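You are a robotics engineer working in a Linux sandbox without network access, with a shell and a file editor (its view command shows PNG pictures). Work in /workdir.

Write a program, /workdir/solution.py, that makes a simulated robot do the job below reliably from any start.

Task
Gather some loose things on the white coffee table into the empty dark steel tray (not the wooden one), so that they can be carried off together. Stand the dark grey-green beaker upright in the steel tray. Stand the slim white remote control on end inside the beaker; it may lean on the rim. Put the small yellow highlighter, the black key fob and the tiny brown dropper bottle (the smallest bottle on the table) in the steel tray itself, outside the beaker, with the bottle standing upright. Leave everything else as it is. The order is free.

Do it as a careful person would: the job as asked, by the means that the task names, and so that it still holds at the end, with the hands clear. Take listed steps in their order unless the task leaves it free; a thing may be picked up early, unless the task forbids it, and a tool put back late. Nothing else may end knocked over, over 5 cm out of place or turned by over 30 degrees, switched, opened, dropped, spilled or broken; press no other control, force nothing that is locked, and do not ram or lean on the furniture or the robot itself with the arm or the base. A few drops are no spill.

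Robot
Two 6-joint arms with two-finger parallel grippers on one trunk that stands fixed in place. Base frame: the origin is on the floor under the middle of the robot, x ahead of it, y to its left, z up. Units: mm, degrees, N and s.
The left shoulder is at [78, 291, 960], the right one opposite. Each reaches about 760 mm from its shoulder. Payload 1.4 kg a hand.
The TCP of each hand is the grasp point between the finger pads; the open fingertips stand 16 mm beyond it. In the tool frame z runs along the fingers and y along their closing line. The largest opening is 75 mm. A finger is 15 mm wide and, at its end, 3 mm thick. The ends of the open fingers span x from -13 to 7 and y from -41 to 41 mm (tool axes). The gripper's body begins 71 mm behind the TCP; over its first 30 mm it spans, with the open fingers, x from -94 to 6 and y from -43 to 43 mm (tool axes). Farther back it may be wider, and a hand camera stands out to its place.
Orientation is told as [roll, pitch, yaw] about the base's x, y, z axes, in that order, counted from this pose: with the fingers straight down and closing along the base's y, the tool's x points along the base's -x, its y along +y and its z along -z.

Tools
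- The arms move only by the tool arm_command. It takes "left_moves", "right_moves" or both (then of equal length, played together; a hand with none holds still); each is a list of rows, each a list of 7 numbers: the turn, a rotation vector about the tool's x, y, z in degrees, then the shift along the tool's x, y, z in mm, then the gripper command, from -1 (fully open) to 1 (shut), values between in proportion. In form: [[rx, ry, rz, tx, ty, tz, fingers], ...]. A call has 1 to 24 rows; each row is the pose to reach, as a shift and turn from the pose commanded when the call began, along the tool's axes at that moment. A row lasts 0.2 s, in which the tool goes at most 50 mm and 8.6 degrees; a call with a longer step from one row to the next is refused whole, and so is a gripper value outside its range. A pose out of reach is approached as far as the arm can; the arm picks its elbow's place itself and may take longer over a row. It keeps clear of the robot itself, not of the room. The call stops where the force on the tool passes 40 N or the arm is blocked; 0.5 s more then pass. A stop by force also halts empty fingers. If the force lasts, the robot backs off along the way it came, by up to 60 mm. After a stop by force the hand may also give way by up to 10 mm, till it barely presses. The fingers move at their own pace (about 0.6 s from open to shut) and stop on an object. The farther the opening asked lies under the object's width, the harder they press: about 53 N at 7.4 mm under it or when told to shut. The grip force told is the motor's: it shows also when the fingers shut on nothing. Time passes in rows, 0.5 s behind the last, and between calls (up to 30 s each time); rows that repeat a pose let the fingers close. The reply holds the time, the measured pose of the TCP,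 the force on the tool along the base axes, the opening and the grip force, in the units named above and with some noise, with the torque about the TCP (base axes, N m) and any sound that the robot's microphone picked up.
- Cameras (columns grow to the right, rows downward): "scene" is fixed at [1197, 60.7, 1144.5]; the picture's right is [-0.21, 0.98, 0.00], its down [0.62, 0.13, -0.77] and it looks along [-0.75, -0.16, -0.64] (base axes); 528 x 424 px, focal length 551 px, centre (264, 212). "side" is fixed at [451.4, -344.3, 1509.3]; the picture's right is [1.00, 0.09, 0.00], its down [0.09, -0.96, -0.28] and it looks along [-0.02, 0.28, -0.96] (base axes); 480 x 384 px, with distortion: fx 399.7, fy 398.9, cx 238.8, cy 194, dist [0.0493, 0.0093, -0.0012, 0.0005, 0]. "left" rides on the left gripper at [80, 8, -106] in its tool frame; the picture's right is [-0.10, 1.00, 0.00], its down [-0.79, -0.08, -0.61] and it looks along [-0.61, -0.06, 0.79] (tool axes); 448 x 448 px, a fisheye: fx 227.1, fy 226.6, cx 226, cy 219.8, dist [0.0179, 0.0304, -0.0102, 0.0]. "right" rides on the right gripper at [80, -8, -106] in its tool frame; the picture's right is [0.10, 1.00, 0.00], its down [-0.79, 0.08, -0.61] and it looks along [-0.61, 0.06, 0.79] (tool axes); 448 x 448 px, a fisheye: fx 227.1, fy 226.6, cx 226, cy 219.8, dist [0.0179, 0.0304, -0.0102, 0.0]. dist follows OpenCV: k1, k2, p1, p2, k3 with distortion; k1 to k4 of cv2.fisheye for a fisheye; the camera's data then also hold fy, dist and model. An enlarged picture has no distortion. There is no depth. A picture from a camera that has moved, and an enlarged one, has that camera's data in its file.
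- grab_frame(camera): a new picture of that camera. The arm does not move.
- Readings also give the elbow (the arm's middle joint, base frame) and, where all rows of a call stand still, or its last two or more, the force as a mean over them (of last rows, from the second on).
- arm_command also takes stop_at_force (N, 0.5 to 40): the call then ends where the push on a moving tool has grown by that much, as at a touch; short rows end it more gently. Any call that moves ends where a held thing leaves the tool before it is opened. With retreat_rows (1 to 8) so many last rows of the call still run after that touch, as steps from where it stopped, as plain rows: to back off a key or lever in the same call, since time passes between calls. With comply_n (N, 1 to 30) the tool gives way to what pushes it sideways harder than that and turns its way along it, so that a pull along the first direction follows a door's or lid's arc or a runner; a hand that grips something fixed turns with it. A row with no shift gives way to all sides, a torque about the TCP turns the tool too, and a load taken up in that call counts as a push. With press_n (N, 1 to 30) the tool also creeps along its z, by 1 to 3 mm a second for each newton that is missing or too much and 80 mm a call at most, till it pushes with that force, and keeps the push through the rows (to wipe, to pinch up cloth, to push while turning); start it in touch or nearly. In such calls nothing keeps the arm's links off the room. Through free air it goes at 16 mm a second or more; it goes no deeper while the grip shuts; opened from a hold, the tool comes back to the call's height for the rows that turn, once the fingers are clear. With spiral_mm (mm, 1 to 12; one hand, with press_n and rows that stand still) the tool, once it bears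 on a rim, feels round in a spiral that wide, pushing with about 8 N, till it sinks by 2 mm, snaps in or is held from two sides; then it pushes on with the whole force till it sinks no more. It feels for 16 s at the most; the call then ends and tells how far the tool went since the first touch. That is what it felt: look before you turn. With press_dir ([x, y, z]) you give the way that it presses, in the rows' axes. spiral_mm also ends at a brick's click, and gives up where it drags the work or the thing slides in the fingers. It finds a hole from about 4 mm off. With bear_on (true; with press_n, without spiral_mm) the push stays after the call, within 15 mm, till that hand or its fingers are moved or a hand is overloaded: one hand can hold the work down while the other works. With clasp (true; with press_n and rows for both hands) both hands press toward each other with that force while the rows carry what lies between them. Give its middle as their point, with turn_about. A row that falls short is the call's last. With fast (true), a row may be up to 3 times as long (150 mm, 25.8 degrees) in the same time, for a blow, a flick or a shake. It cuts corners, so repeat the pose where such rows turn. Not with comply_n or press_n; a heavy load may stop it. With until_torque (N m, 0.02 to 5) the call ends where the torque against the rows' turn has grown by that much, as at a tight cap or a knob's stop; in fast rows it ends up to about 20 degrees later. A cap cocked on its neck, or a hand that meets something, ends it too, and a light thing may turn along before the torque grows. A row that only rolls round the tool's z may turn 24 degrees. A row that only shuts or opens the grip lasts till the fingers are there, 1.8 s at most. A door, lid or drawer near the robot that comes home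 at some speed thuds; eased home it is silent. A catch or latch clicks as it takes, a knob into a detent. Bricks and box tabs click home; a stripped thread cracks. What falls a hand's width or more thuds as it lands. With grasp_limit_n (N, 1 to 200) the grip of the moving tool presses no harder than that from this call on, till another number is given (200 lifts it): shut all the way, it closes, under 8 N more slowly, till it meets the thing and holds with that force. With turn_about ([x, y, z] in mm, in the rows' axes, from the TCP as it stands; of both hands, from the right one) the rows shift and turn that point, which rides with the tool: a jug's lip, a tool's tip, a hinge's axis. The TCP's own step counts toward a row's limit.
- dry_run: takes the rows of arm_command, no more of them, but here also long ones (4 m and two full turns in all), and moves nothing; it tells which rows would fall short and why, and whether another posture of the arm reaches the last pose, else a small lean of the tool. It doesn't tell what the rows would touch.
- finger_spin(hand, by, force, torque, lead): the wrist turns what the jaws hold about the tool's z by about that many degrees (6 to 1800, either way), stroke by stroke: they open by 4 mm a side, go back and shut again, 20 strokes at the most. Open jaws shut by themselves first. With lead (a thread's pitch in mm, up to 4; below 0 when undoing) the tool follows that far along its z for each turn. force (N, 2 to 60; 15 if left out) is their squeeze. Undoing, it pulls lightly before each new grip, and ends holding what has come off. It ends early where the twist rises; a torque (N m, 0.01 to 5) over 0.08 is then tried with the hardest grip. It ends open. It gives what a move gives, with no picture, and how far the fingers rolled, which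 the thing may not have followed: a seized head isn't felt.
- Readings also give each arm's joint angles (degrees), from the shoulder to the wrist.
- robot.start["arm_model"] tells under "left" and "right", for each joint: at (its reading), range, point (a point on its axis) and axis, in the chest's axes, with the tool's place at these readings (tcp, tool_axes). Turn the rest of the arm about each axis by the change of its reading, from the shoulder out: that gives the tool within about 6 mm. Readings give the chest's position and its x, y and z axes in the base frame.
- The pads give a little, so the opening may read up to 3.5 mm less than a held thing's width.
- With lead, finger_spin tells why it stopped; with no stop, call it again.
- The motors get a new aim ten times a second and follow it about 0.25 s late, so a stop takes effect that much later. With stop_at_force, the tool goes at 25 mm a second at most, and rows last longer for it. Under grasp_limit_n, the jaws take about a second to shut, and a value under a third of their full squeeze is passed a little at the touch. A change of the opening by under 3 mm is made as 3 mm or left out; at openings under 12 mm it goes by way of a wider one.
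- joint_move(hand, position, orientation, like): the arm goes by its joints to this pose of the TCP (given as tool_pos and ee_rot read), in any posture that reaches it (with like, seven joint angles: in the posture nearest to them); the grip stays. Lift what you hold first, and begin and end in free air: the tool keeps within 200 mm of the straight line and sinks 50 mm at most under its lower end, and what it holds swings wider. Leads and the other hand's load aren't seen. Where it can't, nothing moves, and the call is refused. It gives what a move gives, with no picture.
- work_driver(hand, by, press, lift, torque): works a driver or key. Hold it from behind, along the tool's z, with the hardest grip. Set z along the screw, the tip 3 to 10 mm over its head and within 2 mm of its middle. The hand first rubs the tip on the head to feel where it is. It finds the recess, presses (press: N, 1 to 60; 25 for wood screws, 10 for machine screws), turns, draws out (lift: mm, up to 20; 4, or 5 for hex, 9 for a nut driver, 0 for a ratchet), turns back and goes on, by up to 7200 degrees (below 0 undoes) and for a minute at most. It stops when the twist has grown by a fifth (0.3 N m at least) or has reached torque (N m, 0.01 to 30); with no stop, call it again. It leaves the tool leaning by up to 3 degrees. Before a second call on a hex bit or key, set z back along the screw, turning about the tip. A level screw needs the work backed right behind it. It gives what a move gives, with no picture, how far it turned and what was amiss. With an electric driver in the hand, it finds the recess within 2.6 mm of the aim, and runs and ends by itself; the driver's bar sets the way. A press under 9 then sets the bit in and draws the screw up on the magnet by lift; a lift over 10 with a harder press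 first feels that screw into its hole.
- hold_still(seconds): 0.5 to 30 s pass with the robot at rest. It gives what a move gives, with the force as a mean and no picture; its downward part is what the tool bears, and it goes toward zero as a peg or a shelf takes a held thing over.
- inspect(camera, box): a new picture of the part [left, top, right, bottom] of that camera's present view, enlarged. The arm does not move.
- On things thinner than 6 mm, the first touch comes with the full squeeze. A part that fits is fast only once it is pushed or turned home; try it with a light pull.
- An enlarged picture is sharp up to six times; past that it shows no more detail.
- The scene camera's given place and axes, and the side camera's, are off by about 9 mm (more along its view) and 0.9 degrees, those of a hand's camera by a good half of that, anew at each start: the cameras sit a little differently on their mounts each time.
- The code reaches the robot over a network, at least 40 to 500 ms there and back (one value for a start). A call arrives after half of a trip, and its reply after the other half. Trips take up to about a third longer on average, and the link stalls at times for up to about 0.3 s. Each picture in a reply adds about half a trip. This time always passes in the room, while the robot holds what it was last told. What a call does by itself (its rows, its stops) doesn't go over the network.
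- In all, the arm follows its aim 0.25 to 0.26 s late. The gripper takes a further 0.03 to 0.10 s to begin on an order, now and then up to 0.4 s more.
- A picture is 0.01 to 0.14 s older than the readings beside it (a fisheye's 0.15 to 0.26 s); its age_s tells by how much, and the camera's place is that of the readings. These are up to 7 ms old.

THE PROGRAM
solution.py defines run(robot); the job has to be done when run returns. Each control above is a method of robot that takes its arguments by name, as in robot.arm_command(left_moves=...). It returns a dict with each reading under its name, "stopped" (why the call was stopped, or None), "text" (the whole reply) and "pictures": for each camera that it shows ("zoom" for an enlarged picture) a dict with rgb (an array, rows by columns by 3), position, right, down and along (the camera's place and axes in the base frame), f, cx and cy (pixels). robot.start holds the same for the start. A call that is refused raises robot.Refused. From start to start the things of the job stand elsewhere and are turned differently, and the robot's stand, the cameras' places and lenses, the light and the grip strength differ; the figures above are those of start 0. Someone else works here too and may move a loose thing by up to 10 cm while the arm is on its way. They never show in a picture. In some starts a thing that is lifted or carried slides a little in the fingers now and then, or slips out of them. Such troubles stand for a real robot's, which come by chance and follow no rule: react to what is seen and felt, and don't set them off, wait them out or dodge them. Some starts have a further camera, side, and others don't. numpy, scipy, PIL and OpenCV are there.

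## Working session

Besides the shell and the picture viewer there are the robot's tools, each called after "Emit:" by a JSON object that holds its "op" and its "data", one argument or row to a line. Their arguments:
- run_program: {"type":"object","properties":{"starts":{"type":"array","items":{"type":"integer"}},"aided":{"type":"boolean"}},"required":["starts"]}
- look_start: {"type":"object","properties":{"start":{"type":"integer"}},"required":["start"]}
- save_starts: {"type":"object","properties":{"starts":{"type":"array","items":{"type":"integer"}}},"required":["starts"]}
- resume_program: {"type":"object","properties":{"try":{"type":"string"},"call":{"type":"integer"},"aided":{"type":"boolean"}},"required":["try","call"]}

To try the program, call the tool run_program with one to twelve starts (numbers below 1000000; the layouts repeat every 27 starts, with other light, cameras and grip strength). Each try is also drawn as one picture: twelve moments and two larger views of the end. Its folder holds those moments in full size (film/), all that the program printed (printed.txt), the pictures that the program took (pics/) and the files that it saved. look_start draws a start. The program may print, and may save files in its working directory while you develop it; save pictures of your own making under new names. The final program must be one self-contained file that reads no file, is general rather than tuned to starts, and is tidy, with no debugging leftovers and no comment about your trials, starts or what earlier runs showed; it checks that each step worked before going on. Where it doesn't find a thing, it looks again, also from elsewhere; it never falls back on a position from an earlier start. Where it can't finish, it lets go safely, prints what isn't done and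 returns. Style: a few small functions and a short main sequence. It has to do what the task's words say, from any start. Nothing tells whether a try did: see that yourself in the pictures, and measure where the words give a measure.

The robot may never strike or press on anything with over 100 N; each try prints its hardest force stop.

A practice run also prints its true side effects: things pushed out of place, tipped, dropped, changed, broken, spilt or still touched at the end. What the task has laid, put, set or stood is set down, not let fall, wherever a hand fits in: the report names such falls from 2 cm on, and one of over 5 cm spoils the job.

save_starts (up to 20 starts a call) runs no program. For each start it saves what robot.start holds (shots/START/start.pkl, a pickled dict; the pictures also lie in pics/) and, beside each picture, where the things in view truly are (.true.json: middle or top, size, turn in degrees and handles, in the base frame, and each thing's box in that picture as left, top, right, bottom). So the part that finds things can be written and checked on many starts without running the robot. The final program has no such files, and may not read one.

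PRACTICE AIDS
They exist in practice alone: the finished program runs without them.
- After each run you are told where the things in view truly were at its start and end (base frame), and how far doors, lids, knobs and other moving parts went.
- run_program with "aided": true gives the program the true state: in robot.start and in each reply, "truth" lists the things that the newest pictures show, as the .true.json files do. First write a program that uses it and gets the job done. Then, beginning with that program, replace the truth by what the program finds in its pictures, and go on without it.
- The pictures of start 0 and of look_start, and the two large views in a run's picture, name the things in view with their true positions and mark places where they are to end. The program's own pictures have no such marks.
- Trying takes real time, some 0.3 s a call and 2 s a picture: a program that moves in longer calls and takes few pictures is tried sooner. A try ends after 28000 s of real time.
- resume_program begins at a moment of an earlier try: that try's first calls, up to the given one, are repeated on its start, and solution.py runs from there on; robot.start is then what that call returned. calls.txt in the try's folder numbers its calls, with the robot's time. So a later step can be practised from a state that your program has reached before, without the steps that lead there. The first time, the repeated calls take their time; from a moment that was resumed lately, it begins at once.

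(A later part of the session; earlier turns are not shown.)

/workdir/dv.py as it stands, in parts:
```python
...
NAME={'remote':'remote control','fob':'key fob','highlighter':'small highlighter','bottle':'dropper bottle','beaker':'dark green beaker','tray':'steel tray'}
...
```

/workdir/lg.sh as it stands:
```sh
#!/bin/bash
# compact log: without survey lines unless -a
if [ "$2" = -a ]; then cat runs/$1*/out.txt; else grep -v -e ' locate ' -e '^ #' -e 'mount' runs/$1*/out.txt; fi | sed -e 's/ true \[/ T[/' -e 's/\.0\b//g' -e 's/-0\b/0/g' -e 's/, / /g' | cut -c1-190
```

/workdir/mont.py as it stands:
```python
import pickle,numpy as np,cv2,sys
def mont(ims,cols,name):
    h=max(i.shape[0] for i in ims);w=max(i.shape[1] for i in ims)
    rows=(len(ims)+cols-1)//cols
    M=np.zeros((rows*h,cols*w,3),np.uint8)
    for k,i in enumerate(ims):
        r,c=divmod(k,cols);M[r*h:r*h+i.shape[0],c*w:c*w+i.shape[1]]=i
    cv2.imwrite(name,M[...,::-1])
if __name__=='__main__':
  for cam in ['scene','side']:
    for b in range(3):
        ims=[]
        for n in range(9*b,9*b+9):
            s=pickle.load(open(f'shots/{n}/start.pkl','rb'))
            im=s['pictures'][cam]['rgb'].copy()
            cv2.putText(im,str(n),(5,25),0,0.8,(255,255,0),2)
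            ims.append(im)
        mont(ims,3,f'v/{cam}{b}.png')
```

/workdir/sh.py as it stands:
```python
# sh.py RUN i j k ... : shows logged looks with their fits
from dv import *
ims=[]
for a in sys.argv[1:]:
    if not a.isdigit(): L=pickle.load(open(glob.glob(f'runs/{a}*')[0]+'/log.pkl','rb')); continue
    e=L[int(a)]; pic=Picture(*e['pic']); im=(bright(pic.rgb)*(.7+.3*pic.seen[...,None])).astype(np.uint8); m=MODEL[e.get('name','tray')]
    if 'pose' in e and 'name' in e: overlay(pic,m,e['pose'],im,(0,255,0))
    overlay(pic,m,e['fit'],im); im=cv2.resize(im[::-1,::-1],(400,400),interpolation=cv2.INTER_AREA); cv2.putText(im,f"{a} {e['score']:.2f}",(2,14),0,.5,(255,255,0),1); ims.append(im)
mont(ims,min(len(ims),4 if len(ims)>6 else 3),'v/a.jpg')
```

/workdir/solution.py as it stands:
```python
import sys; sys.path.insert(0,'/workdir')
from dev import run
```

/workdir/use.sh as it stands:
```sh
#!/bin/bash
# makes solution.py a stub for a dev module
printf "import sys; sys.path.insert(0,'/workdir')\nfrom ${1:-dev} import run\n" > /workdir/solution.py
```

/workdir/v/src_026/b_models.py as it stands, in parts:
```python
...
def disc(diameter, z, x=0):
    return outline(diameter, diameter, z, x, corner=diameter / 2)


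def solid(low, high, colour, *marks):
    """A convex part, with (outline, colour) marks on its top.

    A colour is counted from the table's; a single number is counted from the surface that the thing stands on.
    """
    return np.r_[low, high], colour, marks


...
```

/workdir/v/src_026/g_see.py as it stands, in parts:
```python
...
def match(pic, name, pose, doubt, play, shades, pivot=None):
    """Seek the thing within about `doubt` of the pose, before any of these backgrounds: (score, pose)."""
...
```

```bash
cd /workdir && for s in 150 159 160 161 135 136; do echo "=== $s"; ./lg.sh 026_start$s | grep -B7 -A4 '^>> the' ; done
```

```text
=== 150
c151 t367 PLAN left fob tray_places cost 13 from [446 163 442 0 -15 -84] to [402 -111 451 0 -28 -21]
  #20 c156 approach fob 0.68 [450 159 433 0 2 -84] d[3.8 0.2 0.9 2.4 0.2 0.4] 
  c166 lower [446 163 442 0 -15 -84] off [1 0.6 1.3] touch slack 19 -24/7 -2/4 -3/4 -3/4 -1/6 0/10 0/11 0/1
  #21 c170 check_load fob 0.67 [440 157 459 -1 1 -85] in[2 0 -10 0 15 0]>[5 2 -15 0 15 0] op 33.2 
   replan cost 8 hand [388 -110 452 -4 -22 -19] thing [398 -113 440 -4 -7 -20] bias [-13.8 13.2 -2.7]
   !! 171 stopped in row 9 (left hand): the held thing left the tool; the commanded pose is now the measured one
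   !! stopped 171 stopped in row 9 (left hand): the held thing left the tool; the commanded pose is now the measured one
>> the left arm was stopped: stopped in row 9 (left hand): the held thing left the tool; the commanded pose is now the measured one
   recover at [421 20 542 0 -17 -51] opening 0
    left afar 0.41 [513 -69 473 0 0 -1] bias [-20.8 14.5 -3.7] [4.7 0.1 0.5] 
c186 t448 PLAN right beaker tray_places cost 5 from [580 -350 527 -5 -15 16] to [528 -101 531 -5 -15 75]
  #26 c191 approach beak 0.75 [599 -389 472 2 0 0] d[1.9 -3.2 -6.9 1.7 0.5 0] 
=== 159
  #13 c75 confirm bott 0.53 [533 59 474 3 4 -17] d[0.2 1.9 9.5 3.7 2.9 0.1] 
c75 t235 PLAN left highlighter nearer_places cost 18 from [573 208 458 0 -34 -13] to [463 248 458 0 -34 -13]
  #14 c80 approach high 0.67 [568 188 438 -6 -1 74] d[0.1 -5 7.2 0.5 -5.6 0.4] 
  c95 lower [573 208 458 0 -34 -14] off [3.7 -1.3 -2.8] touch slack 10 -3/5 -2/8 -4/4 -1/5 -1/3 -2/10 -1/6 0/-5
  #15 touch [577 207 455 0 -36 -14]
   slid [459 233 431 0 0 74] 0/-5 44/-4
  #16 c101 confirm high 0.00 [461 266 451 39 2 74] d[2.1 32.5 19.7 9.7 38 2.8] 
>> the highlighter did not come to rest as it should
   recover at [457 249 570 0 -34 -14] opening 74.9
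    left afar 0.49 [580 -7 473 0 0 1] bias [-9.7 10.4 -6.6] [0.2 1.6 2.9] 
c113 t301 PLAN left highlighter tray_places cost 6 from [530 204 442 0 -25 29] to [463 -10 446 0 -25 -59]
  #21 c117 approach high 0.65 [536 206 436 2 1 29] d[1.1 -1.2 5.1 0.8 1.8 0.1] 
--
  #23 c164 confirm high 0.74 [475 -22 436 0 3 -58] d[9.1 -6.3 1.4 2.2 1.9 0.1] 
c164 t385 PLAN left fob nearer_places cost 27 from [642 241 477 34 -33 -58] to [482 261 477 34 -33 -58]
  #24 c170 approach fob 0.56 [632 201 435 -1 -3 85] d[10.2 0.5 3 2.5 0.9 3.8] 
  c191 lower [638 241 477 37 -36 -60] off [2 0.1 0.8] touch slack 3 -2/7 -2/5 -3/7 -3/7 0/5 0/7 0/11 1/-6
  #25 touch [640 241 478 41 -37 -62]
   slid [452 220 432 0 0 86] 1/-6 44/-5
  #26 c197 confirm fob 0.04 [465 193 432 -3 2 84] d[13.8 -27.4 0.9 -2.5 -2.6 -1.2] 
>> the fob did not come to rest as it should
   recover at [462 262 594 38 -37 -60] opening 74.9
    left afar 0.47 [580 -7 473 0 0 2] bias [-7.9 11.5 -7.2] [0.6 1.5 3] 
c210 t464 PLAN left fob nearer_places cost 28 from [614 256 461 0 -42 13] to [454 276 461 0 -42 13]
  #31 c214 approach fob 0.55 [630 201 433 -3 -2 84] d[9.4 0.6 0.8 1.8 -3.7 1.6] 
=== 160
  c294 lower [546 -46 532 -6 -30 44] off [2 1.1 5] touch slack 9 -4/7 -2/2 -3/-2 -5/6 -2/3 -1/8 0/1 1/-7
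  #39 c299 confirm beak 0.72 [576 -72 487 -1 0 45] d[3.3 1.7 3.8 0.5 0.8 0] 
c299 t707 PLAN right remote in_beaker cost 5 from [423 -332 442 0 15 -88] to [568 -76 552 0 -75 30]
  #40 c305 approach remo 0.80 [417 -288 430 -1 0 91] d[-4.7 -5.7 -3.2 0.4 0.8 -1.1] 
  c319 lower [422 -332 442 0 15 -89] off [1.8 0.2 2.8] touch slack 10 -22/7 -3/5 -2/4 -3/5 0/6 0/8 0/8 1/-1
   !! 321 stopped in row 4 (right hand): the held thing left the tool; the commanded pose is now the measured one
   !! stopped 321 stopped in row 4 (right hand): the held thing left the tool; the commanded pose is now the measured one
>> the right arm was stopped: stopped in row 4 (right hand): the held thing left the tool; the commanded pose is now the measured one
   recover at [409 -329 474 -1 16 -89] opening 0
    right afar 0.38 [517 -39 473 0 0 0] bias [22 14 5.6] [2.3 0.6 -2] 
c338 t796 PLAN right remote in_beaker cost 7 from [405 -330 442 0 25 -88] to [563 -76 553 0 -65 30]
  #47 c342 approach remo 0.81 [397 -290 423 -2 -2 91] d[-5.9 -12.3 -10.9 2.1 -2.1 -1.2] 
=== 161
  #20 c135 check_load fob 0.31 [377 8 498 -1 -4 39] in[6 0 -12 0 -2 -180]>[2 1 -10 -2 -6 180] op 33.2 
   replan cost 2 hand [376 9 446 -2 -6 -140] thing [375 7 437 0 0 39] bias [5.3 -16.5 -8.8]
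  c145 lower [376 9 446 -2 -6 -140] off [2.8 -1.3 11] touch slack 9 -20/6 -3/4 -2/6 -3/4 -2/5 -1/12 0/8 0/-2
  #21 c150 confirm fob 0.64 [370 14 447 2 -2 39] d[-4.7 7.6 10.1 3.2 0 0.2] 
c150 t372 PLAN left highlighter tray_places cost 12 from [518 212 442 0 -30 51] to [348 -73 446 0 -30 -1]
  #22 c156 approach high 0.63 [536 232 437 0 -2 51] d[1.6 0.5 5.8 1.9 -1 0.2] 
  c168 lower [518 212 442 0 -30 51] off [0.6 0.1 2.2] touch slack 6 -16/2 -24/9 -4/7 -3/4 -1/8 0/9 0/13 1/-1
>> the highlighter is not in the hand
   recover at [506 215 473 2 -30 50] opening 0
    left afar 0.36 [480 -30 473 0 0 -1] bias [4.7 -14.8 -5.7] [2.6 0.7 -2.7] 
c183 t439 PLAN left highlighter nearer_places cost 20 from [569 210 458 0 -30 4] to [429 230 458 0 -30 4]
  #27 c189 approach high 0.71 [587 193 433 -2 0 54] d[5.3 2.7 2.3 -1.1 -1.8 -1.4] 
=== 135
  #22 afar 0.33 [589 -74 473 0 0 0]
  #23 c107 check_load bott 0.51 [483 -138 522 0 0 1] in[10 0 -8 -12 24 -32]>[11 0 -8 -13 23 -32] op 27 
   replan cost 0 hand [473 -146 467 -1 -26 31] thing [484 -139 464 0 0 1] bias [0.9 2.8 3.4]
  c124 lower [473 -146 467 -1 -26 31] off [7.5 3.1 -2.6] touch slack 23 -3/4 -3/2 -2/3 -4/5 -1/5 0/6 0/9 1/-2
  #24 c129 confirm bott 0.44 [491 -136 458 -3 7 2] d[6.8 3.5 -6.4 -2.8 6.7 0.6] 
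c131 t343 PLAN left highlighter tray_places cost 12 from [432 234 442 0 -20 -33] to [460 -13 452 0 -33 -60]
  #25 c136 approach high 0.02 [436 231 431 0 0 -33] d[0 0 0 0 0 0] 
>> the highlighter is not where it was
   recover at [433 233 487 0 -20 -33] opening 46.2
    left afar 0.39 [587 -74 473 0 0 0] bias [0.2 -25.6 0.1] [0.6 4.7 0] 
c151 t383 PLAN left highlighter tray_places cost 9 from [446 139 442 0 -35 -34] to [464 -15 446 0 -35 -60]
  #30 c156 approach high 0.68 [461 127 437 -2 -1 -32] d[1.6 -3.3 6.3 -1.9 0.4 1.3] 
=== 136
c158 t394 PLAN right beaker tray_places cost 5 from [533 -316 527 -5 -20 17] to [541 -127 531 -5 -20 82]
  #19 c162 approach beak 0.73 [556 -360 471 2 0 0] d[6.8 -7.3 -8.1 1.6 0 0] 
  c172 lower [533 -316 527 -5 -20 17] off [0 0.1 1.5] free slack 18 -26/4 2/-2 -1/6 -1/1 -28/4 0/5 -5/4 -2/4
  #20 c176 check_load beak 0.63 [532 -353 505 -2 1 5] in[-11 -35 -50 -1 20 -16]>[-11 -36 -48 -1 19 -11] op 5 
   replan cost 3 hand [522 -128 531 -3 -19 81] thing [561 -129 483 0 0 70] bias [4.4 17.5 -5.3]
   !! 177 stopped in row 4 (right hand): the held thing left the tool; the commanded pose is now the measured one
   !! stopped 177 stopped in row 4 (right hand): the held thing left the tool; the commanded pose is now the measured one
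>> the right arm was stopped: stopped in row 4 (right hand): the held thing left the tool; the commanded pose is now the measured one
   recover at [531 -298 625 -5 -17 24] opening 0
    right afar 0.30 [524 -95 473 0 0 4] bias [2.5 17.7 -1.1] [0.7 -1.8 2.4] 
c195 t480 PLAN right beaker tray_places cost 5 from [521 -272 526 -6 -25 2] to [551 -102 530 -6 -25 47]
  #27 c200 approach beak 0.70 [533 -319 470 1 0 0] d[7 -8.1 -9.1 1 0.4 0] 
```

```bash
cd /workdir && for f in runs/0{15,16,17,18,19,20,21,23,25,26}*/out.txt; do awk -v f=$f '/PLAN/{p=$4" "$5" "$6} /^>> .*(left the tool|not in the hand|does not sit)/{print f, p, substr($0,1,70)}' $f; done 2>/dev/null; ls -d runs/0{15,16,17,18,19,20,21,22,23,25,26}* | wc -l; grep -h "left the tool\|not in the hand" runs/022*/printed.txt | cut -c1-80; cat top.py
```

```text
runs/026_start136/out.txt right beaker tray_places >> the right arm was stopped: stopped in row 4 (right hand): the held 
runs/026_start150/out.txt left fob tray_places >> the left arm was stopped: stopped in row 9 (left hand): the held th
runs/026_start160/out.txt right remote in_beaker >> the right arm was stopped: stopped in row 4 (right hand): the held 
runs/026_start161/out.txt left highlighter tray_places >> the highlighter is not in the hand
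38
the right arm was stopped: stopped in row 4 (right hand): the held thing left th
the highlighter is not in the hand
the left arm was stopped: stopped in row 4 (left hand): the held thing left the 
the right arm was stopped: stopped in row 4 (right hand): the held thing left th
the right arm was stopped: stopped in row 4 (right hand): the held thing left th
# dev: tips the bottle over at its first pick-up, to practise the recovery
from dev import *
import dev
@wrap(None,'pick_up')
def _(f,world,p):
    f(world,p)
    if p.name=='bottle' and not S.get('tipped'):
        S['tipped']=1; h=p.hand; rng=np.random.default_rng(int(abs(world['tray'][0,3]*100)))
        a=rng.uniform(-100,100); R=(frame(yaw=a)@frame(pitch=38)@frame(yaw=-a))[:3,:3]
        h.move(turned(shifted(h.pose,-24*UP),R)); h.grip(OPEN); h.move(shifted(h.pose,30*UP)); h.asked=0; h.send(np.eye(4)[None]); 
        raise Setback('tipped on purpose')
@wrap(None,'next_plan')
def _(f,world,hands):
    if S.get('tipped') and finished(world,'bottle'): raise SystemError('bottle done')
    return f(world,hands)ls: cannot access 'runs/020*': No such file or directory
```

```bash
cd /workdir && ./use.sh top
```

```text
(no output)
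```

Emit:
{"op": "run_program", "data": {
  "starts": [56,59,60,61,63,65],
  "aided": true
}}

```text
start 56: the program ran to its end; ended at 1198 s after 837 calls; force stops 0; side effects: drop bottle tipped; picture: runs/027_start56/film.png
truly, at the start (base frame, mm): dark green beaker middle [533.0, -295.0, 479.0], turned -57.0 degrees; steel tray top [540.0, 10.0, 427.0], turned -90.0 degrees; remote control middle [382.0, -277.0, 433.0], turned -121.0 degrees; tea cup top [533.0, -295.0, 430.0], turned -57.0 degrees; small highlighter middle [470.0, 229.0, 431.0], turned 76.0 degrees; key fob middle [648.0, 282.0, 432.0], turned 61.0 degrees; dropper bottle middle [380.0, 240.0, 459.0], turned -90.0 degrees; lid middle [380.0, 240.0, 488.0], turned -90.0 degrees; tall red tea tin lid middle [467.0, 435.0, 667.0], turned -92.0 degrees; tall red tea tin middle [467.0, 435.0, 569.0], turned -92.0 degrees; steel tray middle [540.0, 10.0, 449.0], turned -90.0 degrees; round red tea caddy lid middle [636.0, 424.0, 634.0], turned -90.0 degrees; round red tea caddy middle [636.0, 424.0, 548.0], turned -90.0 degrees; orange tea tin lid middle [464.0, 529.0, 630.0], turned -92.0 degrees; slim red tea caddy lid middle [589.0, 512.0, 614.0], turned -90.0 degrees; orange tea tin middle [464.0, 529.0, 548.0], turned -92.0 degrees
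truly, at the end (base frame, mm): dark green beaker middle [603.0, -32.0, 483.0], turned 0.0 degrees; steel tray top [540.0, 10.0, 427.0], turned -90.0 degrees; remote control middle [604.0, -29.0, 501.0], turned 44.0 degrees; tea cup top [603.0, -32.0, 434.0], turned 0.0 degrees; small highlighter middle [412.0, 19.0, 435.0], turned 80.0 degrees; key fob middle [497.0, 38.0, 436.0], turned -61.0 degrees; dropper bottle middle [-124.0, 606.0, 14.0], turned 40.0 degrees; tall red tea tin lid middle [467.0, 435.0, 667.0], turned -92.0 degrees; round red tea caddy lid middle [636.0, 424.0, 634.0], turned -90.0 degrees; tall red tea tin middle [467.0, 435.0, 569.0], turned -92.0 degrees; round red tea caddy middle [636.0, 424.0, 548.0], turned -90.0 degrees; orange tea tin lid middle [464.0, 529.0, 630.0], turned -92.0 degrees; slim red tea caddy lid middle [589.0, 512.0, 614.0], turned -90.0 degrees; steel tray middle [540.0, 10.0, 449.0], turned -90.0 degrees; orange tea tin middle [464.0, 529.0, 548.0], turned -92.0 degrees; slim red tea caddy middle [589.0, 512.0, 537.0], turned -90.0 degrees
tipped on purpose
the bottle is not where it was
the bottle is not where it was
the bottle is not in the hand
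the bottle is not where it was
the bottle is not where it was
the bottle is not where it was
there is no place for the bottle as it is held
there is no place for the bottle as it is held
the remote is not where it was
Not in place: bottle

start 59: the program ran to its end; ended at 331 s after 217 calls; force stops 0; side effects: none; picture: runs/027_start59/film.png
truly, at the start (base frame, mm): dark green beaker middle [582.0, -278.0, 479.0], turned 111.0 degrees; steel tray top [490.0, 10.0, 427.0], turned -90.0 degrees; remote control middle [331.0, -319.0, 433.0], turned 57.0 degrees; tea cup top [582.0, -278.0, 430.0], turned 111.0 degrees; small highlighter middle [536.0, 188.0, 431.0], turned 140.0 degrees; key fob middle [582.0, 291.0, 432.0], turned -136.0 degrees; dropper bottle middle [330.0, 240.0, 459.0], turned -90.0 degrees; lid middle [330.0, 240.0, 488.0], turned -90.0 degrees; tall red tea tin lid middle [417.0, 435.0, 667.0], turned -92.0 degrees; tall red tea tin middle [417.0, 435.0, 569.0], turned -92.0 degrees; steel tray middle [490.0, 10.0, 449.0], turned -90.0 degrees; round red tea caddy lid middle [586.0, 424.0, 634.0], turned -90.0 degrees; orange tea tin lid middle [414.0, 529.0, 630.0], turned -92.0 degrees; round red tea caddy middle [586.0, 424.0, 548.0], turned -90.0 degrees; orange tea tin middle [414.0, 529.0, 548.0], turned -92.0 degrees; slim red tea caddy lid middle [539.0, 512.0, 614.0], turned -90.0 degrees
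truly, at the end (base frame, mm): dark green beaker middle [582.0, -278.0, 479.0], turned 111.0 degrees; steel tray top [490.0, 10.0, 427.0], turned -90.0 degrees; remote control middle [331.0, -319.0, 433.0], turned 57.0 degrees; tea cup top [582.0, -278.0, 430.0], turned 111.0 degrees; small highlighter middle [536.0, 188.0, 431.0], turned 140.0 degrees; key fob middle [582.0, 291.0, 432.0], turned -136.0 degrees; dropper bottle middle [460.0, 50.0, 463.0], turned 94.0 degrees; lid middle [460.0, 50.0, 492.0], turned 94.0 degrees; steel tray middle [490.0, 10.0, 449.0], turned -90.0 degrees; tall red tea tin lid middle [417.0, 435.0, 667.0], turned -92.0 degrees; tall red tea tin middle [417.0, 435.0, 569.0], turned -92.0 degrees; round red tea caddy lid middle [586.0, 424.0, 634.0], turned -90.0 degrees; round red tea caddy middle [586.0, 424.0, 548.0], turned -90.0 degrees
tipped on purpose
the bottle is not where it was
the bottle is not where it was
the bottle is not where it was

start 60: the program ran to its end; ended at 243 s after 154 calls; force stops 0; side effects: none; picture: runs/027_start60/film.png
truly, at the start (base frame, mm): dark green beaker middle [616.0, -190.0, 479.0], turned 162.0 degrees; steel tray top [471.0, 73.0, 427.0], turned 94.0 degrees; remote control middle [340.0, -255.0, 433.0], turned -64.0 degrees; tea cup top [616.0, -190.0, 430.0], turned 162.0 degrees; small highlighter middle [492.0, 282.0, 431.0], turned -13.0 degrees; key fob middle [642.0, 325.0, 432.0], turned -2.0 degrees; dropper bottle middle [330.0, 340.0, 459.0], turned -90.0 degrees; lid middle [330.0, 340.0, 488.0], turned -90.0 degrees; tall red tea tin lid middle [417.0, 535.0, 667.0], turned -92.0 degrees; tall red tea tin middle [417.0, 535.0,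 569.0], turned -92.0 degrees; steel tray middle [471.0, 73.0, 449.0], turned 94.0 degrees; round red tea caddy lid middle [586.0, 524.0, 634.0], turned -90.0 degrees; round red tea caddy middle [586.0, 524.0, 548.0], turned -90.0 degrees; orange tea tin lid middle [414.0, 629.0, 630.0], turned -92.0 degrees; slim red tea caddy lid middle [539.0, 611.0, 614.0], turned -90.0 degrees; orange tea tin middle [414.0, 629.0, 548.0], turned -92.0 degrees
truly, at the end (base frame, mm): dark green beaker middle [616.0, -190.0, 479.0], turned 162.0 degrees; steel tray top [471.0, 73.0, 427.0], turned 94.0 degrees; remote control middle [340.0, -255.0, 433.0], turned -64.0 degrees; tea cup top [616.0, -190.0, 430.0], turned 162.0 degrees; small highlighter middle [492.0, 282.0, 431.0], turned -13.0 degrees; key fob middle [642.0, 325.0, 432.0], turned -2.0 degrees; dropper bottle middle [464.0, 143.0, 463.0], turned 19.0 degrees; tall red tea tin lid middle [417.0, 535.0, 667.0], turned -92.0 degrees; orange tea tin lid middle [414.0, 629.0, 630.0], turned -92.0 degrees; tall red tea tin middle [417.0, 535.0, 569.0], turned -92.0 degrees; round red tea caddy lid middle [586.0, 524.0, 634.0], turned -90.0 degrees; slim red tea caddy lid middle [539.0, 611.0, 614.0], turned -90.0 degrees; orange tea tin middle [414.0, 629.0, 548.0], turned -92.0 degrees; round red tea caddy middle [586.0, 524.0, 548.0], turned -90.0 degrees; lid middle [464.0, 143.0, 492.0], turned 19.0 degrees; slim red tea caddy middle [539.0, 611.0, 537.0], turned -90.0 degrees
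tipped on purpose
the bottle did not come to rest as it should

start 61: the program ran to its end; ended at 830 s after 574 calls; force stops 0; side effects: none; picture: runs/027_start61/film.png
truly, at the start (base frame, mm): dark green beaker middle [601.0, -285.0, 479.0], turned 26.0 degrees; steel tray top [532.0, -54.0, 427.0], turned -93.0 degrees; remote control middle [451.0, -315.0, 433.0], turned -113.0 degrees; tea cup top [601.0, -285.0, 430.0], turned 26.0 degrees; small highlighter middle [502.0, 166.0, 431.0], turned 64.0 degrees; key fob middle [621.0, 179.0, 432.0], turned -119.0 degrees; dropper bottle middle [380.0, 190.0, 459.0], turned -90.0 degrees; lid middle [380.0, 190.0, 488.0], turned -90.0 degrees; tall red tea tin lid middle [467.0, 385.0, 667.0], turned -92.0 degrees; steel tray middle [532.0, -54.0, 449.0], turned -93.0 degrees; tall red tea tin middle [467.0, 385.0, 569.0], turned -92.0 degrees; round red tea caddy lid middle [636.0, 374.0, 634.0], turned -90.0 degrees; orange tea tin lid middle [464.0, 479.0, 630.0], turned -92.0 degrees; round red tea caddy middle [636.0, 374.0, 548.0], turned -90.0 degrees; orange tea tin middle [464.0, 479.0, 548.0], turned -92.0 degrees; slim red tea caddy lid middle [589.0, 462.0, 614.0], turned -90.0 degrees
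truly, at the end (base frame, mm): dark green beaker middle [572.0, -99.0, 483.0], turned 2.0 degrees; steel tray top [532.0, -54.0, 427.0], turned -93.0 degrees; remote control middle [577.0, -100.0, 501.0], turned -19.0 degrees; tea cup top [572.0, -99.0, 434.0], turned 2.0 degrees; small highlighter middle [419.0, -47.0, 435.0], turned -63.0 degrees; key fob middle [447.0, 20.0, 436.0], turned 157.0 degrees; dropper bottle middle [533.0, 6.0, 463.0], turned -23.0 degrees; lid middle [533.0, 6.0, 492.0], turned -23.0 degrees; steel tray middle [532.0, -54.0, 449.0], turned -93.0 degrees; round red tea caddy lid middle [636.0, 374.0, 634.0], turned -90.0 degrees; tall red tea tin middle [467.0, 385.0, 569.0], turned -92.0 degrees; round red tea caddy middle [636.0, 374.0, 548.0], turned -90.0 degrees; tall red tea tin lid middle [467.0, 385.0, 667.0], turned -92.0 degrees
tipped on purpose
the bottle is not where it was

start 63: the program ran to its end; ended at 281 s after 162 calls; force stops 0; side effects: none; picture: runs/027_start63/film.png
truly, at the start (base frame, mm): dark green beaker middle [507.0, -287.0, 479.0], turned 89.0 degrees; steel tray top [490.0, -90.0, 427.0], turned -90.0 degrees; remote control middle [378.0, -354.0, 433.0], turned 65.0 degrees; tea cup top [507.0, -287.0, 430.0], turned 89.0 degrees; small highlighter middle [445.0, 104.0, 431.0], turned 33.0 degrees; key fob middle [648.0, 141.0, 432.0], turned 11.0 degrees; dropper bottle middle [330.0, 140.0, 459.0], turned -90.0 degrees; lid middle [330.0, 140.0, 488.0], turned -90.0 degrees; tall red tea tin lid middle [417.0, 335.0, 667.0], turned -92.0 degrees; tall red tea tin middle [417.0, 335.0, 569.0], turned -92.0 degrees; round red tea caddy lid middle [586.0,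 324.0, 634.0], turned -90.0 degrees; orange tea tin lid middle [414.0, 429.0, 630.0], turned -92.0 degrees; round red tea caddy middle [586.0, 324.0, 548.0], turned -90.0 degrees; slim red tea caddy lid middle [539.0, 412.0, 614.0], turned -90.0 degrees; orange tea tin middle [414.0, 429.0, 548.0], turned -92.0 degrees; steel tray middle [490.0, -90.0, 449.0], turned -90.0 degrees
truly, at the end (base frame, mm): dark green beaker middle [507.0, -287.0, 479.0], turned 89.0 degrees; steel tray top [500.0, -97.0, 427.0], turned -92.0 degrees; remote control middle [378.0, -354.0, 433.0], turned 65.0 degrees; tea cup top [507.0, -287.0, 430.0], turned 89.0 degrees; small highlighter middle [508.0, 160.0, 431.0], turned 39.0 degrees; key fob middle [648.0, 141.0, 432.0], turned 11.0 degrees; dropper bottle middle [392.0, -31.0, 463.0], turned 8.0 degrees; lid middle [392.0, -31.0, 492.0], turned 8.0 degrees; steel tray middle [500.0, -97.0, 449.0], turned -92.0 degrees; tall red tea tin middle [417.0, 335.0, 569.0], turned -92.0 degrees; tall red tea tin lid middle [417.0, 335.0, 667.0], turned -92.0 degrees; round red tea caddy lid middle [586.0, 324.0, 634.0], turned -90.0 degrees; round red tea caddy middle [586.0, 324.0, 548.0], turned -90.0 degrees
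tipped on purpose

start 65: the program ran to its end; ended at 313 s after 233 calls; force stops 0; side effects: none; picture: runs/027_start65/film.png
truly, at the start (base frame, mm): dark green beaker middle [667.0, -262.0, 479.0], turned -143.0 degrees; steel tray top [540.0, 10.0, 427.0], turned -90.0 degrees; remote control middle [422.0, -292.0, 433.0], turned -172.0 degrees; tea cup top [667.0, -262.0, 430.0], turned -143.0 degrees; small highlighter middle [439.0, 172.0, 431.0], turned 8.0 degrees; key fob middle [592.0, 233.0, 432.0], turned -149.0 degrees; dropper bottle middle [380.0, 240.0, 459.0], turned -90.0 degrees; lid middle [380.0, 240.0, 488.0], turned -90.0 degrees; tall red tea tin lid middle [467.0, 435.0, 667.0], turned -92.0 degrees; steel tray middle [540.0, 10.0, 449.0], turned -90.0 degrees; tall red tea tin middle [467.0, 435.0, 569.0], turned -92.0 degrees; round red tea caddy lid middle [636.0, 424.0, 634.0], turned -90.0 degrees; orange tea tin lid middle [464.0, 529.0, 630.0], turned -92.0 degrees; round red tea caddy middle [636.0, 424.0, 548.0], turned -90.0 degrees; orange tea tin middle [464.0, 529.0, 548.0], turned -92.0 degrees; slim red tea caddy lid middle [589.0, 512.0, 614.0], turned -90.0 degrees
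truly, at the end (base frame, mm): dark green beaker middle [667.0, -262.0, 479.0], turned -143.0 degrees; steel tray top [540.0, 10.0, 427.0], turned -90.0 degrees; remote control middle [422.0, -292.0, 433.0], turned -172.0 degrees; tea cup top [667.0, -262.0, 430.0], turned -143.0 degrees; small highlighter middle [439.0, 172.0, 431.0], turned 8.0 degrees; key fob middle [592.0, 233.0, 432.0], turned -149.0 degrees; dropper bottle middle [427.0, -7.0, 463.0], turned 77.0 degrees; lid middle [427.0, -7.0, 492.0], turned 77.0 degrees; steel tray middle [540.0, 10.0, 449.0], turned -90.0 degrees; tall red tea tin middle [467.0, 435.0, 569.0], turned -92.0 degrees; tall red tea tin lid middle [467.0, 435.0, 667.0], turned -92.0 degrees
tipped on purpose
the bottle did not come to rest as it should
the bottle does not sit in the hand as it should
```

```bash
cd /workdir && ./lg.sh 027_start56 -a | grep -e 'bott' -e '>>' -e 'lower' -e recover -e replan | cut -c1-170 | awk 'NR<75'
```

```text
  #6 c23 locate bott 0.20 [310 -308 440 162 83 72] d[0.3 0.6 1.5 6.3 -2.1 0.3] T[380 240 459] y-90 h68
  #7 c25 locate bott 0.19 [312 -277 439 156 78 65] d[0.1 2.2 0.4 11.2 -5.2 0.5] T[380 240 459] y-90 h68
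  #8 c27 locate bott 0.29 [305 -416 454 -79 83 -170] d[-1.1 -12.5 14.6 -1.1 6.5 0.7] T[380 240 459] y-90 h68
  #12 c43 locate bott 0.57 [375 222 471 1 3 0] d[-1.6 -3.4 10.5 1.2 2.8 0] T[380 240 459] y-90 h68
c43 t133 PLAN left bottle tray_places cost 6 from [370 225 462 0 -30 0] to [534 55 466 0 -30 -21]
  #13 c47 approach bott 0.60 [387 222 448 2 6 0] d[11.6 -3.3 -12.9 1.9 5.7 0.1] T[380 240 459] y-90 h68
  c55 lower [370 225 462 0 -30 0] off [1 0 1.2] free slack 19 -51/3 -22/2 -3/4 -4/3 -2/3 -3/3
  #14 c60 check_load bott 0.52 [359 227 506 2 3 1] in[4 0 -4 0 30 0]>[5 0 9 3 32 2] op 26.6 T[369 244 491] y-90 h69
>> tipped on purpose
   recover at [360 228 502 13 7 -3] opening 0
  #18 c79 locate bott 0.59 [423 209 437 148 87 126] d[0.7 0.6 -1.6 2.6 1.8 1.1] T[424 225 439] y-111 h39
c79 t223 PLAN left bottle righting_places cost 50 from [426 208 441 0 0 -22] to [390 257 441 0 0 120]
  #19 c83 approach bott 0.36 [430 201 432 -2 82 -21] d[7.4 -7.9 -7.4 -3.4 -7.8 2.3] T[424 225 439] y-111 h39
>> the bottle is not where it was
   recover at [426 207 503 0 0 -22] opening 56.6
  #23 c97 locate bott 0.56 [423 208 441 86 87 64] d[0.1 0.4 2.5 2.6 -1.3 0.2] T[424 225 439] y-111 h39
c97 t280 PLAN left bottle righting_places cost 55 from [414 213 441 0 5 -22] to [400 244 441 0 5 120]
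  #24 c101 approach bott 0.32 [434 200 428 11 82 -8] d[10.5 -8.9 -11.4 -1.6 -8.1 3.1] T[424 225 439] y-111 h39
>> the bottle is not where it was
   recover at [412 213 503 0 5 -22] opening 56.6
  #28 c115 locate bott 0.56 [422 208 445 72 86 50] d[0.9 -1.2 5.9 3.4 -2.9 0.2] T[424 225 439] y-111 h39
c115 t326 PLAN left bottle righting_places cost 61 from [427 207 441 0 0 -22] to [392 257 441 0 0 120]
  #29 c119 approach bott 0.36 [431 200 434 6 81 -14] d[7.6 -8.6 -5.3 -2.6 -8.7 2.7] T[424 225 439] y-111 h39
  c127 lower [427 207 441 0 0 -20] off [0.4 0.2 14.9] touch slack 10 -27/5 -21/9 0/8 0/9 0/12 0/2
>> the bottle is not in the hand
   recover at [418 210 482 0 1 -20] opening 23
  c142 lower [429 209 456 0 1 -20] off [1.1 0.4 0.5] touch slack 10 -21/8 -3/4 -3/4 -4/5 -2/5 -1/7 0/6 0/-2
  #33 c157 locate bott 0.57 [423 216 438 115 86 95] d[0.6 0.3 0.6 4 0.4 0] T[423 230 439] y-108 h31
c157 t422 PLAN left bottle righting_places cost 63 from [412 220 441 0 5 -20] to [399 251 441 0 5 120]
  #34 c161 approach bott 0.30 [432 208 430 1 82 -17] d[8.6 -7.9 -9.2 -2.5 -7.2 2.3] T[423 230 439] y-108 h31
>> the bottle is not where it was
   recover at [415 219 503 0 5 -20] opening 56
  #38 c175 locate bott 0.56 [423 215 441 77 88 57] d[0.1 0.2 1.6 1.4 -1 0.2] T[423 230 439] y-108 h31
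c175 t471 PLAN left bottle righting_places cost 70 from [424 215 442 0 -20 -20] to [423 229 442 0 -20 -100]
  #39 c179 approach bott 0.35 [427 211 435 146 85 126] d[3.2 -4.3 -3.7 4.2 3.1 0] T[423 230 439] y-108 h31
>> the bottle is not where it was
   recover at [424 215 504 0 -20 -20] opening 56
  #43 c193 locate bott 0.22 [752 417 474 4 2 0] d[3 5.2 13.2 4.2 2.2 0.2] T[423 230 439] y-108 h31
  #44 c195 locate bott 0.56 [421 214 442 69 86 49] d[0.4 0.6 3 3 -2.6 0.2] T[423 230 439] y-108 h31
c195 t522 PLAN left bottle righting_places cost 69 from [411 218 441 0 5 -20] to [397 250 441 0 5 120]
  #45 c199 approach bott 0.33 [426 206 431 -8 83 -27] d[4.1 -8.8 -7.6 -3.1 -5.9 1.4] T[423 230 439] y-108 h31
>> the bottle is not where it was
   recover at [413 218 504 0 5 -20] opening 56
  #49 c213 locate bott 0.58 [423 215 439 -179 90 161] d[0.4 0 0 0.1 0.4 0.3] T[423 230 439] y-108 h31
c213 t575 PLAN left bottle righting_places cost 76 from [424 215 442 0 -25 -20] to [423 229 442 0 -22 -100]
  #50 c217 approach bott 0.36 [428 209 434 176 84 156] d[5 -5.6 -5.3 2.6 5.9 0.5] T[423 230 439] y-108 h31
  c226 lower [424 215 442 0 -25 -21] off [2.1 0.2 11.4] touch slack 20 -28/2 0/2 -22/7 -2/12 0/13 0/18 1/4
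  #51 c231 check_load bott 0.42 [412 217 473 172 87 152] in[-2 0 -3 180 65 -180]>[-5 0 -9 178 62 178] op 26.6 T[410 235 468] y-109 h32
   replan cost 29 hand [414 213 449 -1 -26 -100] thing [414 214 439 180 89 80] bias [1 17.8 -13.2]
  #53 c235 check_load bott 0.42 [418 216 503 57 84 -40] in[-5 0 -9 178 62 178]>[-5 3 -4 164 66 166] op 26.6 T[416 240 495] y171 h32
   replan cost 22 hand [415 213 445 -6 -23 -100] thing [418 216 439 35 90 -17] bias [1 17.8 -13.2]
  c247 lower [415 213 445 -6 -23 -100] off [1.3 0.2 8.1] touch slack 17 -22/4 -4/6 -2/5 -4/1 -2/3 0/6 0/8 0/0
  #54 c253 confirm bott 0.43 [397 222 442 -82 88 176] d[-20.8 5.7 2.9 0.1 2.3 -2.4] T[399 246 439] y-7 h29
c253 t668 PLAN left bottle handy_places cost 31 from [393 205 442 0 -35 78] to [441 295 478 0 52 -120]
  #55 c258 approach bott 0.55 [400 249 430 -162 83 96] d[2.8 27.6 -8.8 6.7 0.7 0.5] T[399 246 439] y-7 h29
  #56 c262 approach bott 0.47 [395 225 443 -143 84 116] d[-2.1 -8.6 4.1 5.9 2.7 0.6] T[399 246 439] y-7 h29
  c272 lower [393 217 442 0 -35 78] off [0.5 0.4 15.4] touch slack 18 -19/3 -8/3 -19/10 0/10 0/12 0/16 1/6
  #57 c277 check_load bott 0.42 [385 222 477 -115 87 144] in[12 0 -12 0 55 180]>[-4 -1 -6 -4 56 177] op 27.2 T[389 251 465] y10 h32
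>> there is no place for the bottle as it is held
   recover at [385 226 481 2 -35 76] opening 27.2
  c293 lower [392 222 454 3 -35 75] off [1.5 0.3 0.4] touch slack 18 -2/3 -3/3 -4/4 -3/3 0/6 0/11 0/11 0/4
  #61 c311 locate bott 0.36 [383 241 463 -6 -1 0] d[0.1 2.2 2.4 -6.2 -1.1 0] T[386 250 439] y-12 h39
  #62 c313 locate bott 0.67 [382 234 441 74 88 -29] d[0.3 0.4 1.7 -1 -2 0.5] T[386 250 439] y-12 h39
c313 t804 PLAN left bottle handy_places cost 34 from [379 218 442 0 -35 77] to [441 292 478 0 52 -120]
  #63 c316 approach bott 0.56 [389 248 428 144 83 40] d[6.7 13.7 -11.4 4.5 -5.3 0.5] T[386 250 439] y-12 h39
  c323 lower [379 218 442 0 -35 77] off [2.1 -1.1 19.4] touch slack 19 -27/6 -15/8 0/13 0/17 0/19 0/10
  #64 c328 check_load bott 0.35 [362 213 480 68 88 -37] in[12 -1 -12 0 55 -180]>[-14 0 4 7 53 -174] op 26.6 T[372 258 461] y-12 h40
>> there is no place for the bottle as it is held
   recover at [369 233 479 2 -36 75] opening 26.6
  c343 lower [382 224 456 3 -36 74] off [1 0.1 0.5] touch slack 19 -22/6 -4/3 -2/3 -3/3 -3/5 0/4 0/9 0/0
  #68 c358 locate bott 0.30 [625 250 461 -114 86 -52] d[-15.9 -6.9 22.1 -2.8 -2.1 1] T[-124 606 14] y40 h40
  #69 c360 locate bott 0.16 [343 365 433 -170 85 -85] d[0.8 4.3 -5.7 -5.3 0.5 0.4] T[-124 606 14] y40 h40
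  #70 c362 locate bott 0.13 [626 123 430 56 76 55] d[7.7 4.5 -9 11.9 -7.9 -2.1] T[-124 606 14] y40 h40
  #72 c370 locate bott 0.22 [313 -247 450 -112 83 157] d[0 3.9 11.2 2.7 6.3 0.4] T[-124 606 14] y40 h40
```

```bash
cd /workdir && python3 sh.py 027_start56 18 19 24 29 39 51 55 57
```

```text
(no output)
```

View /workdir/v/a.jpg

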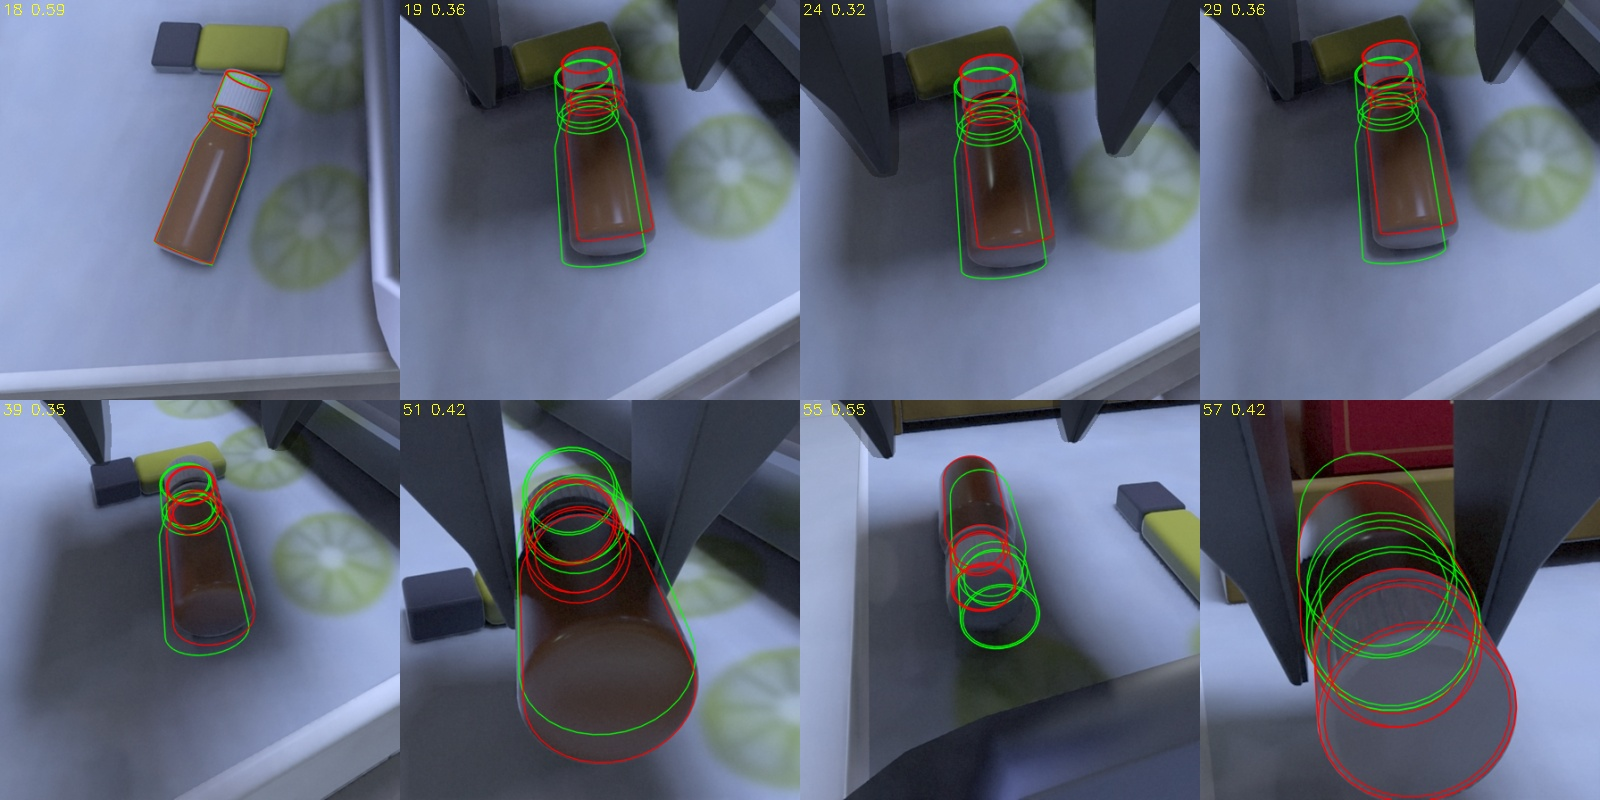

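```bash
cd /workdir && grep -h -E ' (approach|confirm) ' runs/02[3-7]*/out.txt | awk '{print $3,$4,$5}' | sort -k1,1 -k3,3n | awk '{if($3<0.46) printf "%s:%s:%s ", substr($1,1,1),$2,$3; n++} END{print "\n" n}'; grep -H -E ' (approach|confirm) [a-z]+ 0\.(2[5-9]|3[0-9])' runs/02[3-7]*/out.txt | cut -c6-170
```

```text
a:high:0.02 a:beak:0.10 a:beak:0.15 a:remo:0.16 a:bott:0.19 a:remo:0.19 a:bott:0.24 a:high:0.24 a:bott:0.27 a:bott:0.28 a:bott:0.30 a:bott:0.32 a:bott:0.33 a:bott:0.33 a:bott:0.35 a:bott:0.36 a:bott:0.36 a:bott:0.36 a:bott:0.36 a:bott:0.39 a:bott:0.39 a:bott:0.41 a:bott:0.42 a:bott:0.43 a:bott:0.45 c:high:0.00 c:bott:0.02 c:fob:0.02 c:fob:0.04 c:bott:0.07 c:bott:0.13 c:bott:0.34 c:fob:0.40 c:bott:0.43 c:bott:0.44 c:fob:0.45 
350
023_start91/out.txt:  #22 c144 approach bott 0.39 [514 -297 449 2 2 0] d[6.0 -13.1 -11.6 1.6 2.3 0.1] true [508.0, -299.0, 459.0] y-98 h68
024_start56/out.txt:  #52 c219 approach bott 0.33 [418 237 409 -58 85 14] d[2.1 -13.3 -29.6 1.4 -5.2 -1.3] true [6794.0, -15367.0, -59971.0] y-162 h78
027_start56/out.txt:  #19 c83 approach bott 0.36 [430 201 432 -2 82 -21] d[7.4 -7.9 -7.4 -3.4 -7.8 2.3] true [424.0, 225.0, 439.0] y-111 h39
027_start56/out.txt:  #24 c101 approach bott 0.32 [434 200 428 11 82 -8] d[10.5 -8.9 -11.4 -1.6 -8.1 3.1] true [424.0, 225.0, 439.0] y-111 h39
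027_start56/out.txt:  #29 c119 approach bott 0.36 [431 200 434 6 81 -14] d[7.6 -8.6 -5.3 -2.6 -8.7 2.7] true [424.0, 225.0, 439.0] y-111 h39
027_start56/out.txt:  #34 c161 approach bott 0.30 [432 208 430 1 82 -17] d[8.6 -7.9 -9.2 -2.5 -7.2 2.3] true [423.0, 230.0, 439.0] y-108 h31
027_start56/out.txt:  #39 c179 approach bott 0.35 [427 211 435 146 85 126] d[3.2 -4.3 -3.7 4.2 3.1 -0.0] true [423.0, 230.0, 439.0] y-108 h31
027_start56/out.txt:  #45 c199 approach bott 0.33 [426 206 431 -8 83 -27] d[4.1 -8.8 -7.6 -3.1 -5.9 1.4] true [423.0, 230.0, 439.0] y-108 h31
027_start56/out.txt:  #50 c217 approach bott 0.36 [428 209 434 176 84 156] d[5.0 -5.6 -5.3 2.6 5.9 -0.5] true [423.0, 230.0, 439.0] y-108 h31
027_start59/out.txt:  #14 c75 approach bott 0.36 [412 261 420 -16 78 -64] d[7.8 -14.1 -18.6 -11.3 -5.0 2.1] true [410.0, 264.0, 439.0] y42 h39
027_start59/out.txt:  #19 c96 approach bott 0.27 [408 264 412 60 81 11] d[3.6 -10.3 -26.9 1.4 -9.0 2.2] true [410.0, 264.0, 439.0] y42 h39
027_start59/out.txt:  #29 c133 approach bott 0.39 [407 271 433 -7 83 -56] d[2.3 -4.2 -5.5 -5.6 -3.8 0.5] true [410.0, 264.0, 439.0] y42 h39
027_start60/out.txt:  #23 c129 confirm bott 0.34 [467 161 465 1 -0 -73] d[1.3 7.8 0.8 -0.1 -1.0 0.0] true [464.0, 143.0, 463.0] y19 h68
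027_start61/out.txt:  #66 c426 approach bott 0.28 [406 244 453 1 -4 1] d[-1.8 2.2 -7.2 0.9 -3.8 -0.0] true [400.0, 251.0, 439.0] y-41 h31
```

```bash
cd /workdir && cat > t38.py <<'E'
from dv import *
import dv
E=[]
for f in sorted(glob.glob('runs/02[347]*/log.pkl')):
    for i,e in enumerate(pickle.load(open(f,'rb'))):
        if e.get('name')=='bottle' and e['kind'] in('approach','confirm') and e['pose'][2,2]<.7 and e['score']>.2:
            t=[t for t in e['truth'] if t['name']==NAME['bottle']]
            if t and 430<t[0]['centre'][2]<450: E.append((f[5:16],i,e))
base=MODEL['bottle']
V={'now':base,'a':base+[solid(disc(27.5,-35.5),disc(27.5,-35.3),(.55,.48,.48))],'b':base+[solid(disc(27.5,-35.5),disc(27.5,-35.3),(.42,.34,.33))]}
k=sys.argv[1]
for k in sys.argv[1:]:
    MODEL['bottle']=V[k]; out=[]
    for f,i,e in E:
        s,p=match(Picture(*e['pic']),'bottle',e['pose'],e['doubt'],e['play'],e['shades']); out.append((s,(p-e['pose'])[2,3]))
    print(k,' '.join(f'{s:.2f}/{z:.0f}' for s,z in out),np.mean(out,0),flush=True)
E
(python3 t38.py now b > v/o1.txt & python3 t38.py a > v/o2.txt; wait); cat v/o1.txt v/o2.txt
```

```text
now 0.58/-2 0.65/-7 0.67/-5 0.45/-8 0.55/3 0.36/-7 0.32/-11 0.36/-5 0.30/-9 0.35/-4 0.33/-8 0.36/-5 0.43/3 0.55/-9 0.47/4 0.56/-11 0.36/-19 0.27/-27 0.24/-18 0.39/-6 0.61/-3 0.61/-1 0.58/4 0.50/-2 0.54/-5 0.60/2 0.48/-12 0.53/5 0.60/5 0.41/11 0.54/-15 0.52/-3 0.67/3 [ 0.5 -4.9]
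b 0.55/8 0.63/1 0.67/-5 0.36/-15 0.55/3 0.40/10 0.28/-9 0.41/12 0.30/-8 0.39/-8 0.36/11 0.40/-6 0.42/1 0.51/-2 0.44/8 0.55/-9 0.19/-14 0.27/-23 0.22/-15 0.27/-19 0.58/5 0.59/-2 0.58/6 0.51/-2 0.55/-4 0.60/2 0.49/-6 0.53/4 0.60/6 0.44/10 0.53/-14 0.47/5 0.68/5 [ 0.5 -1.9]
a 0.57/7 0.65/2 0.65/-2 0.36/-24 0.54/7 0.41/10 0.30/10 0.41/11 0.32/9 0.41/-5 0.36/11 0.41/-10 0.34/-9 0.50/1 0.46/7 0.55/-10 0.25/-19 0.27/-23 0.26/-16 0.29/-22 0.61/7 0.60/-2 0.58/5 0.52/-5 0.55/-4 0.59/3 0.49/-10 0.53/4 0.59/6 0.44/11 0.54/-14 0.47/6 0.69/5 [ 0.5 -1.7]
```

```bash
cd /workdir && ./use.sh
```

```text
(no output)
```

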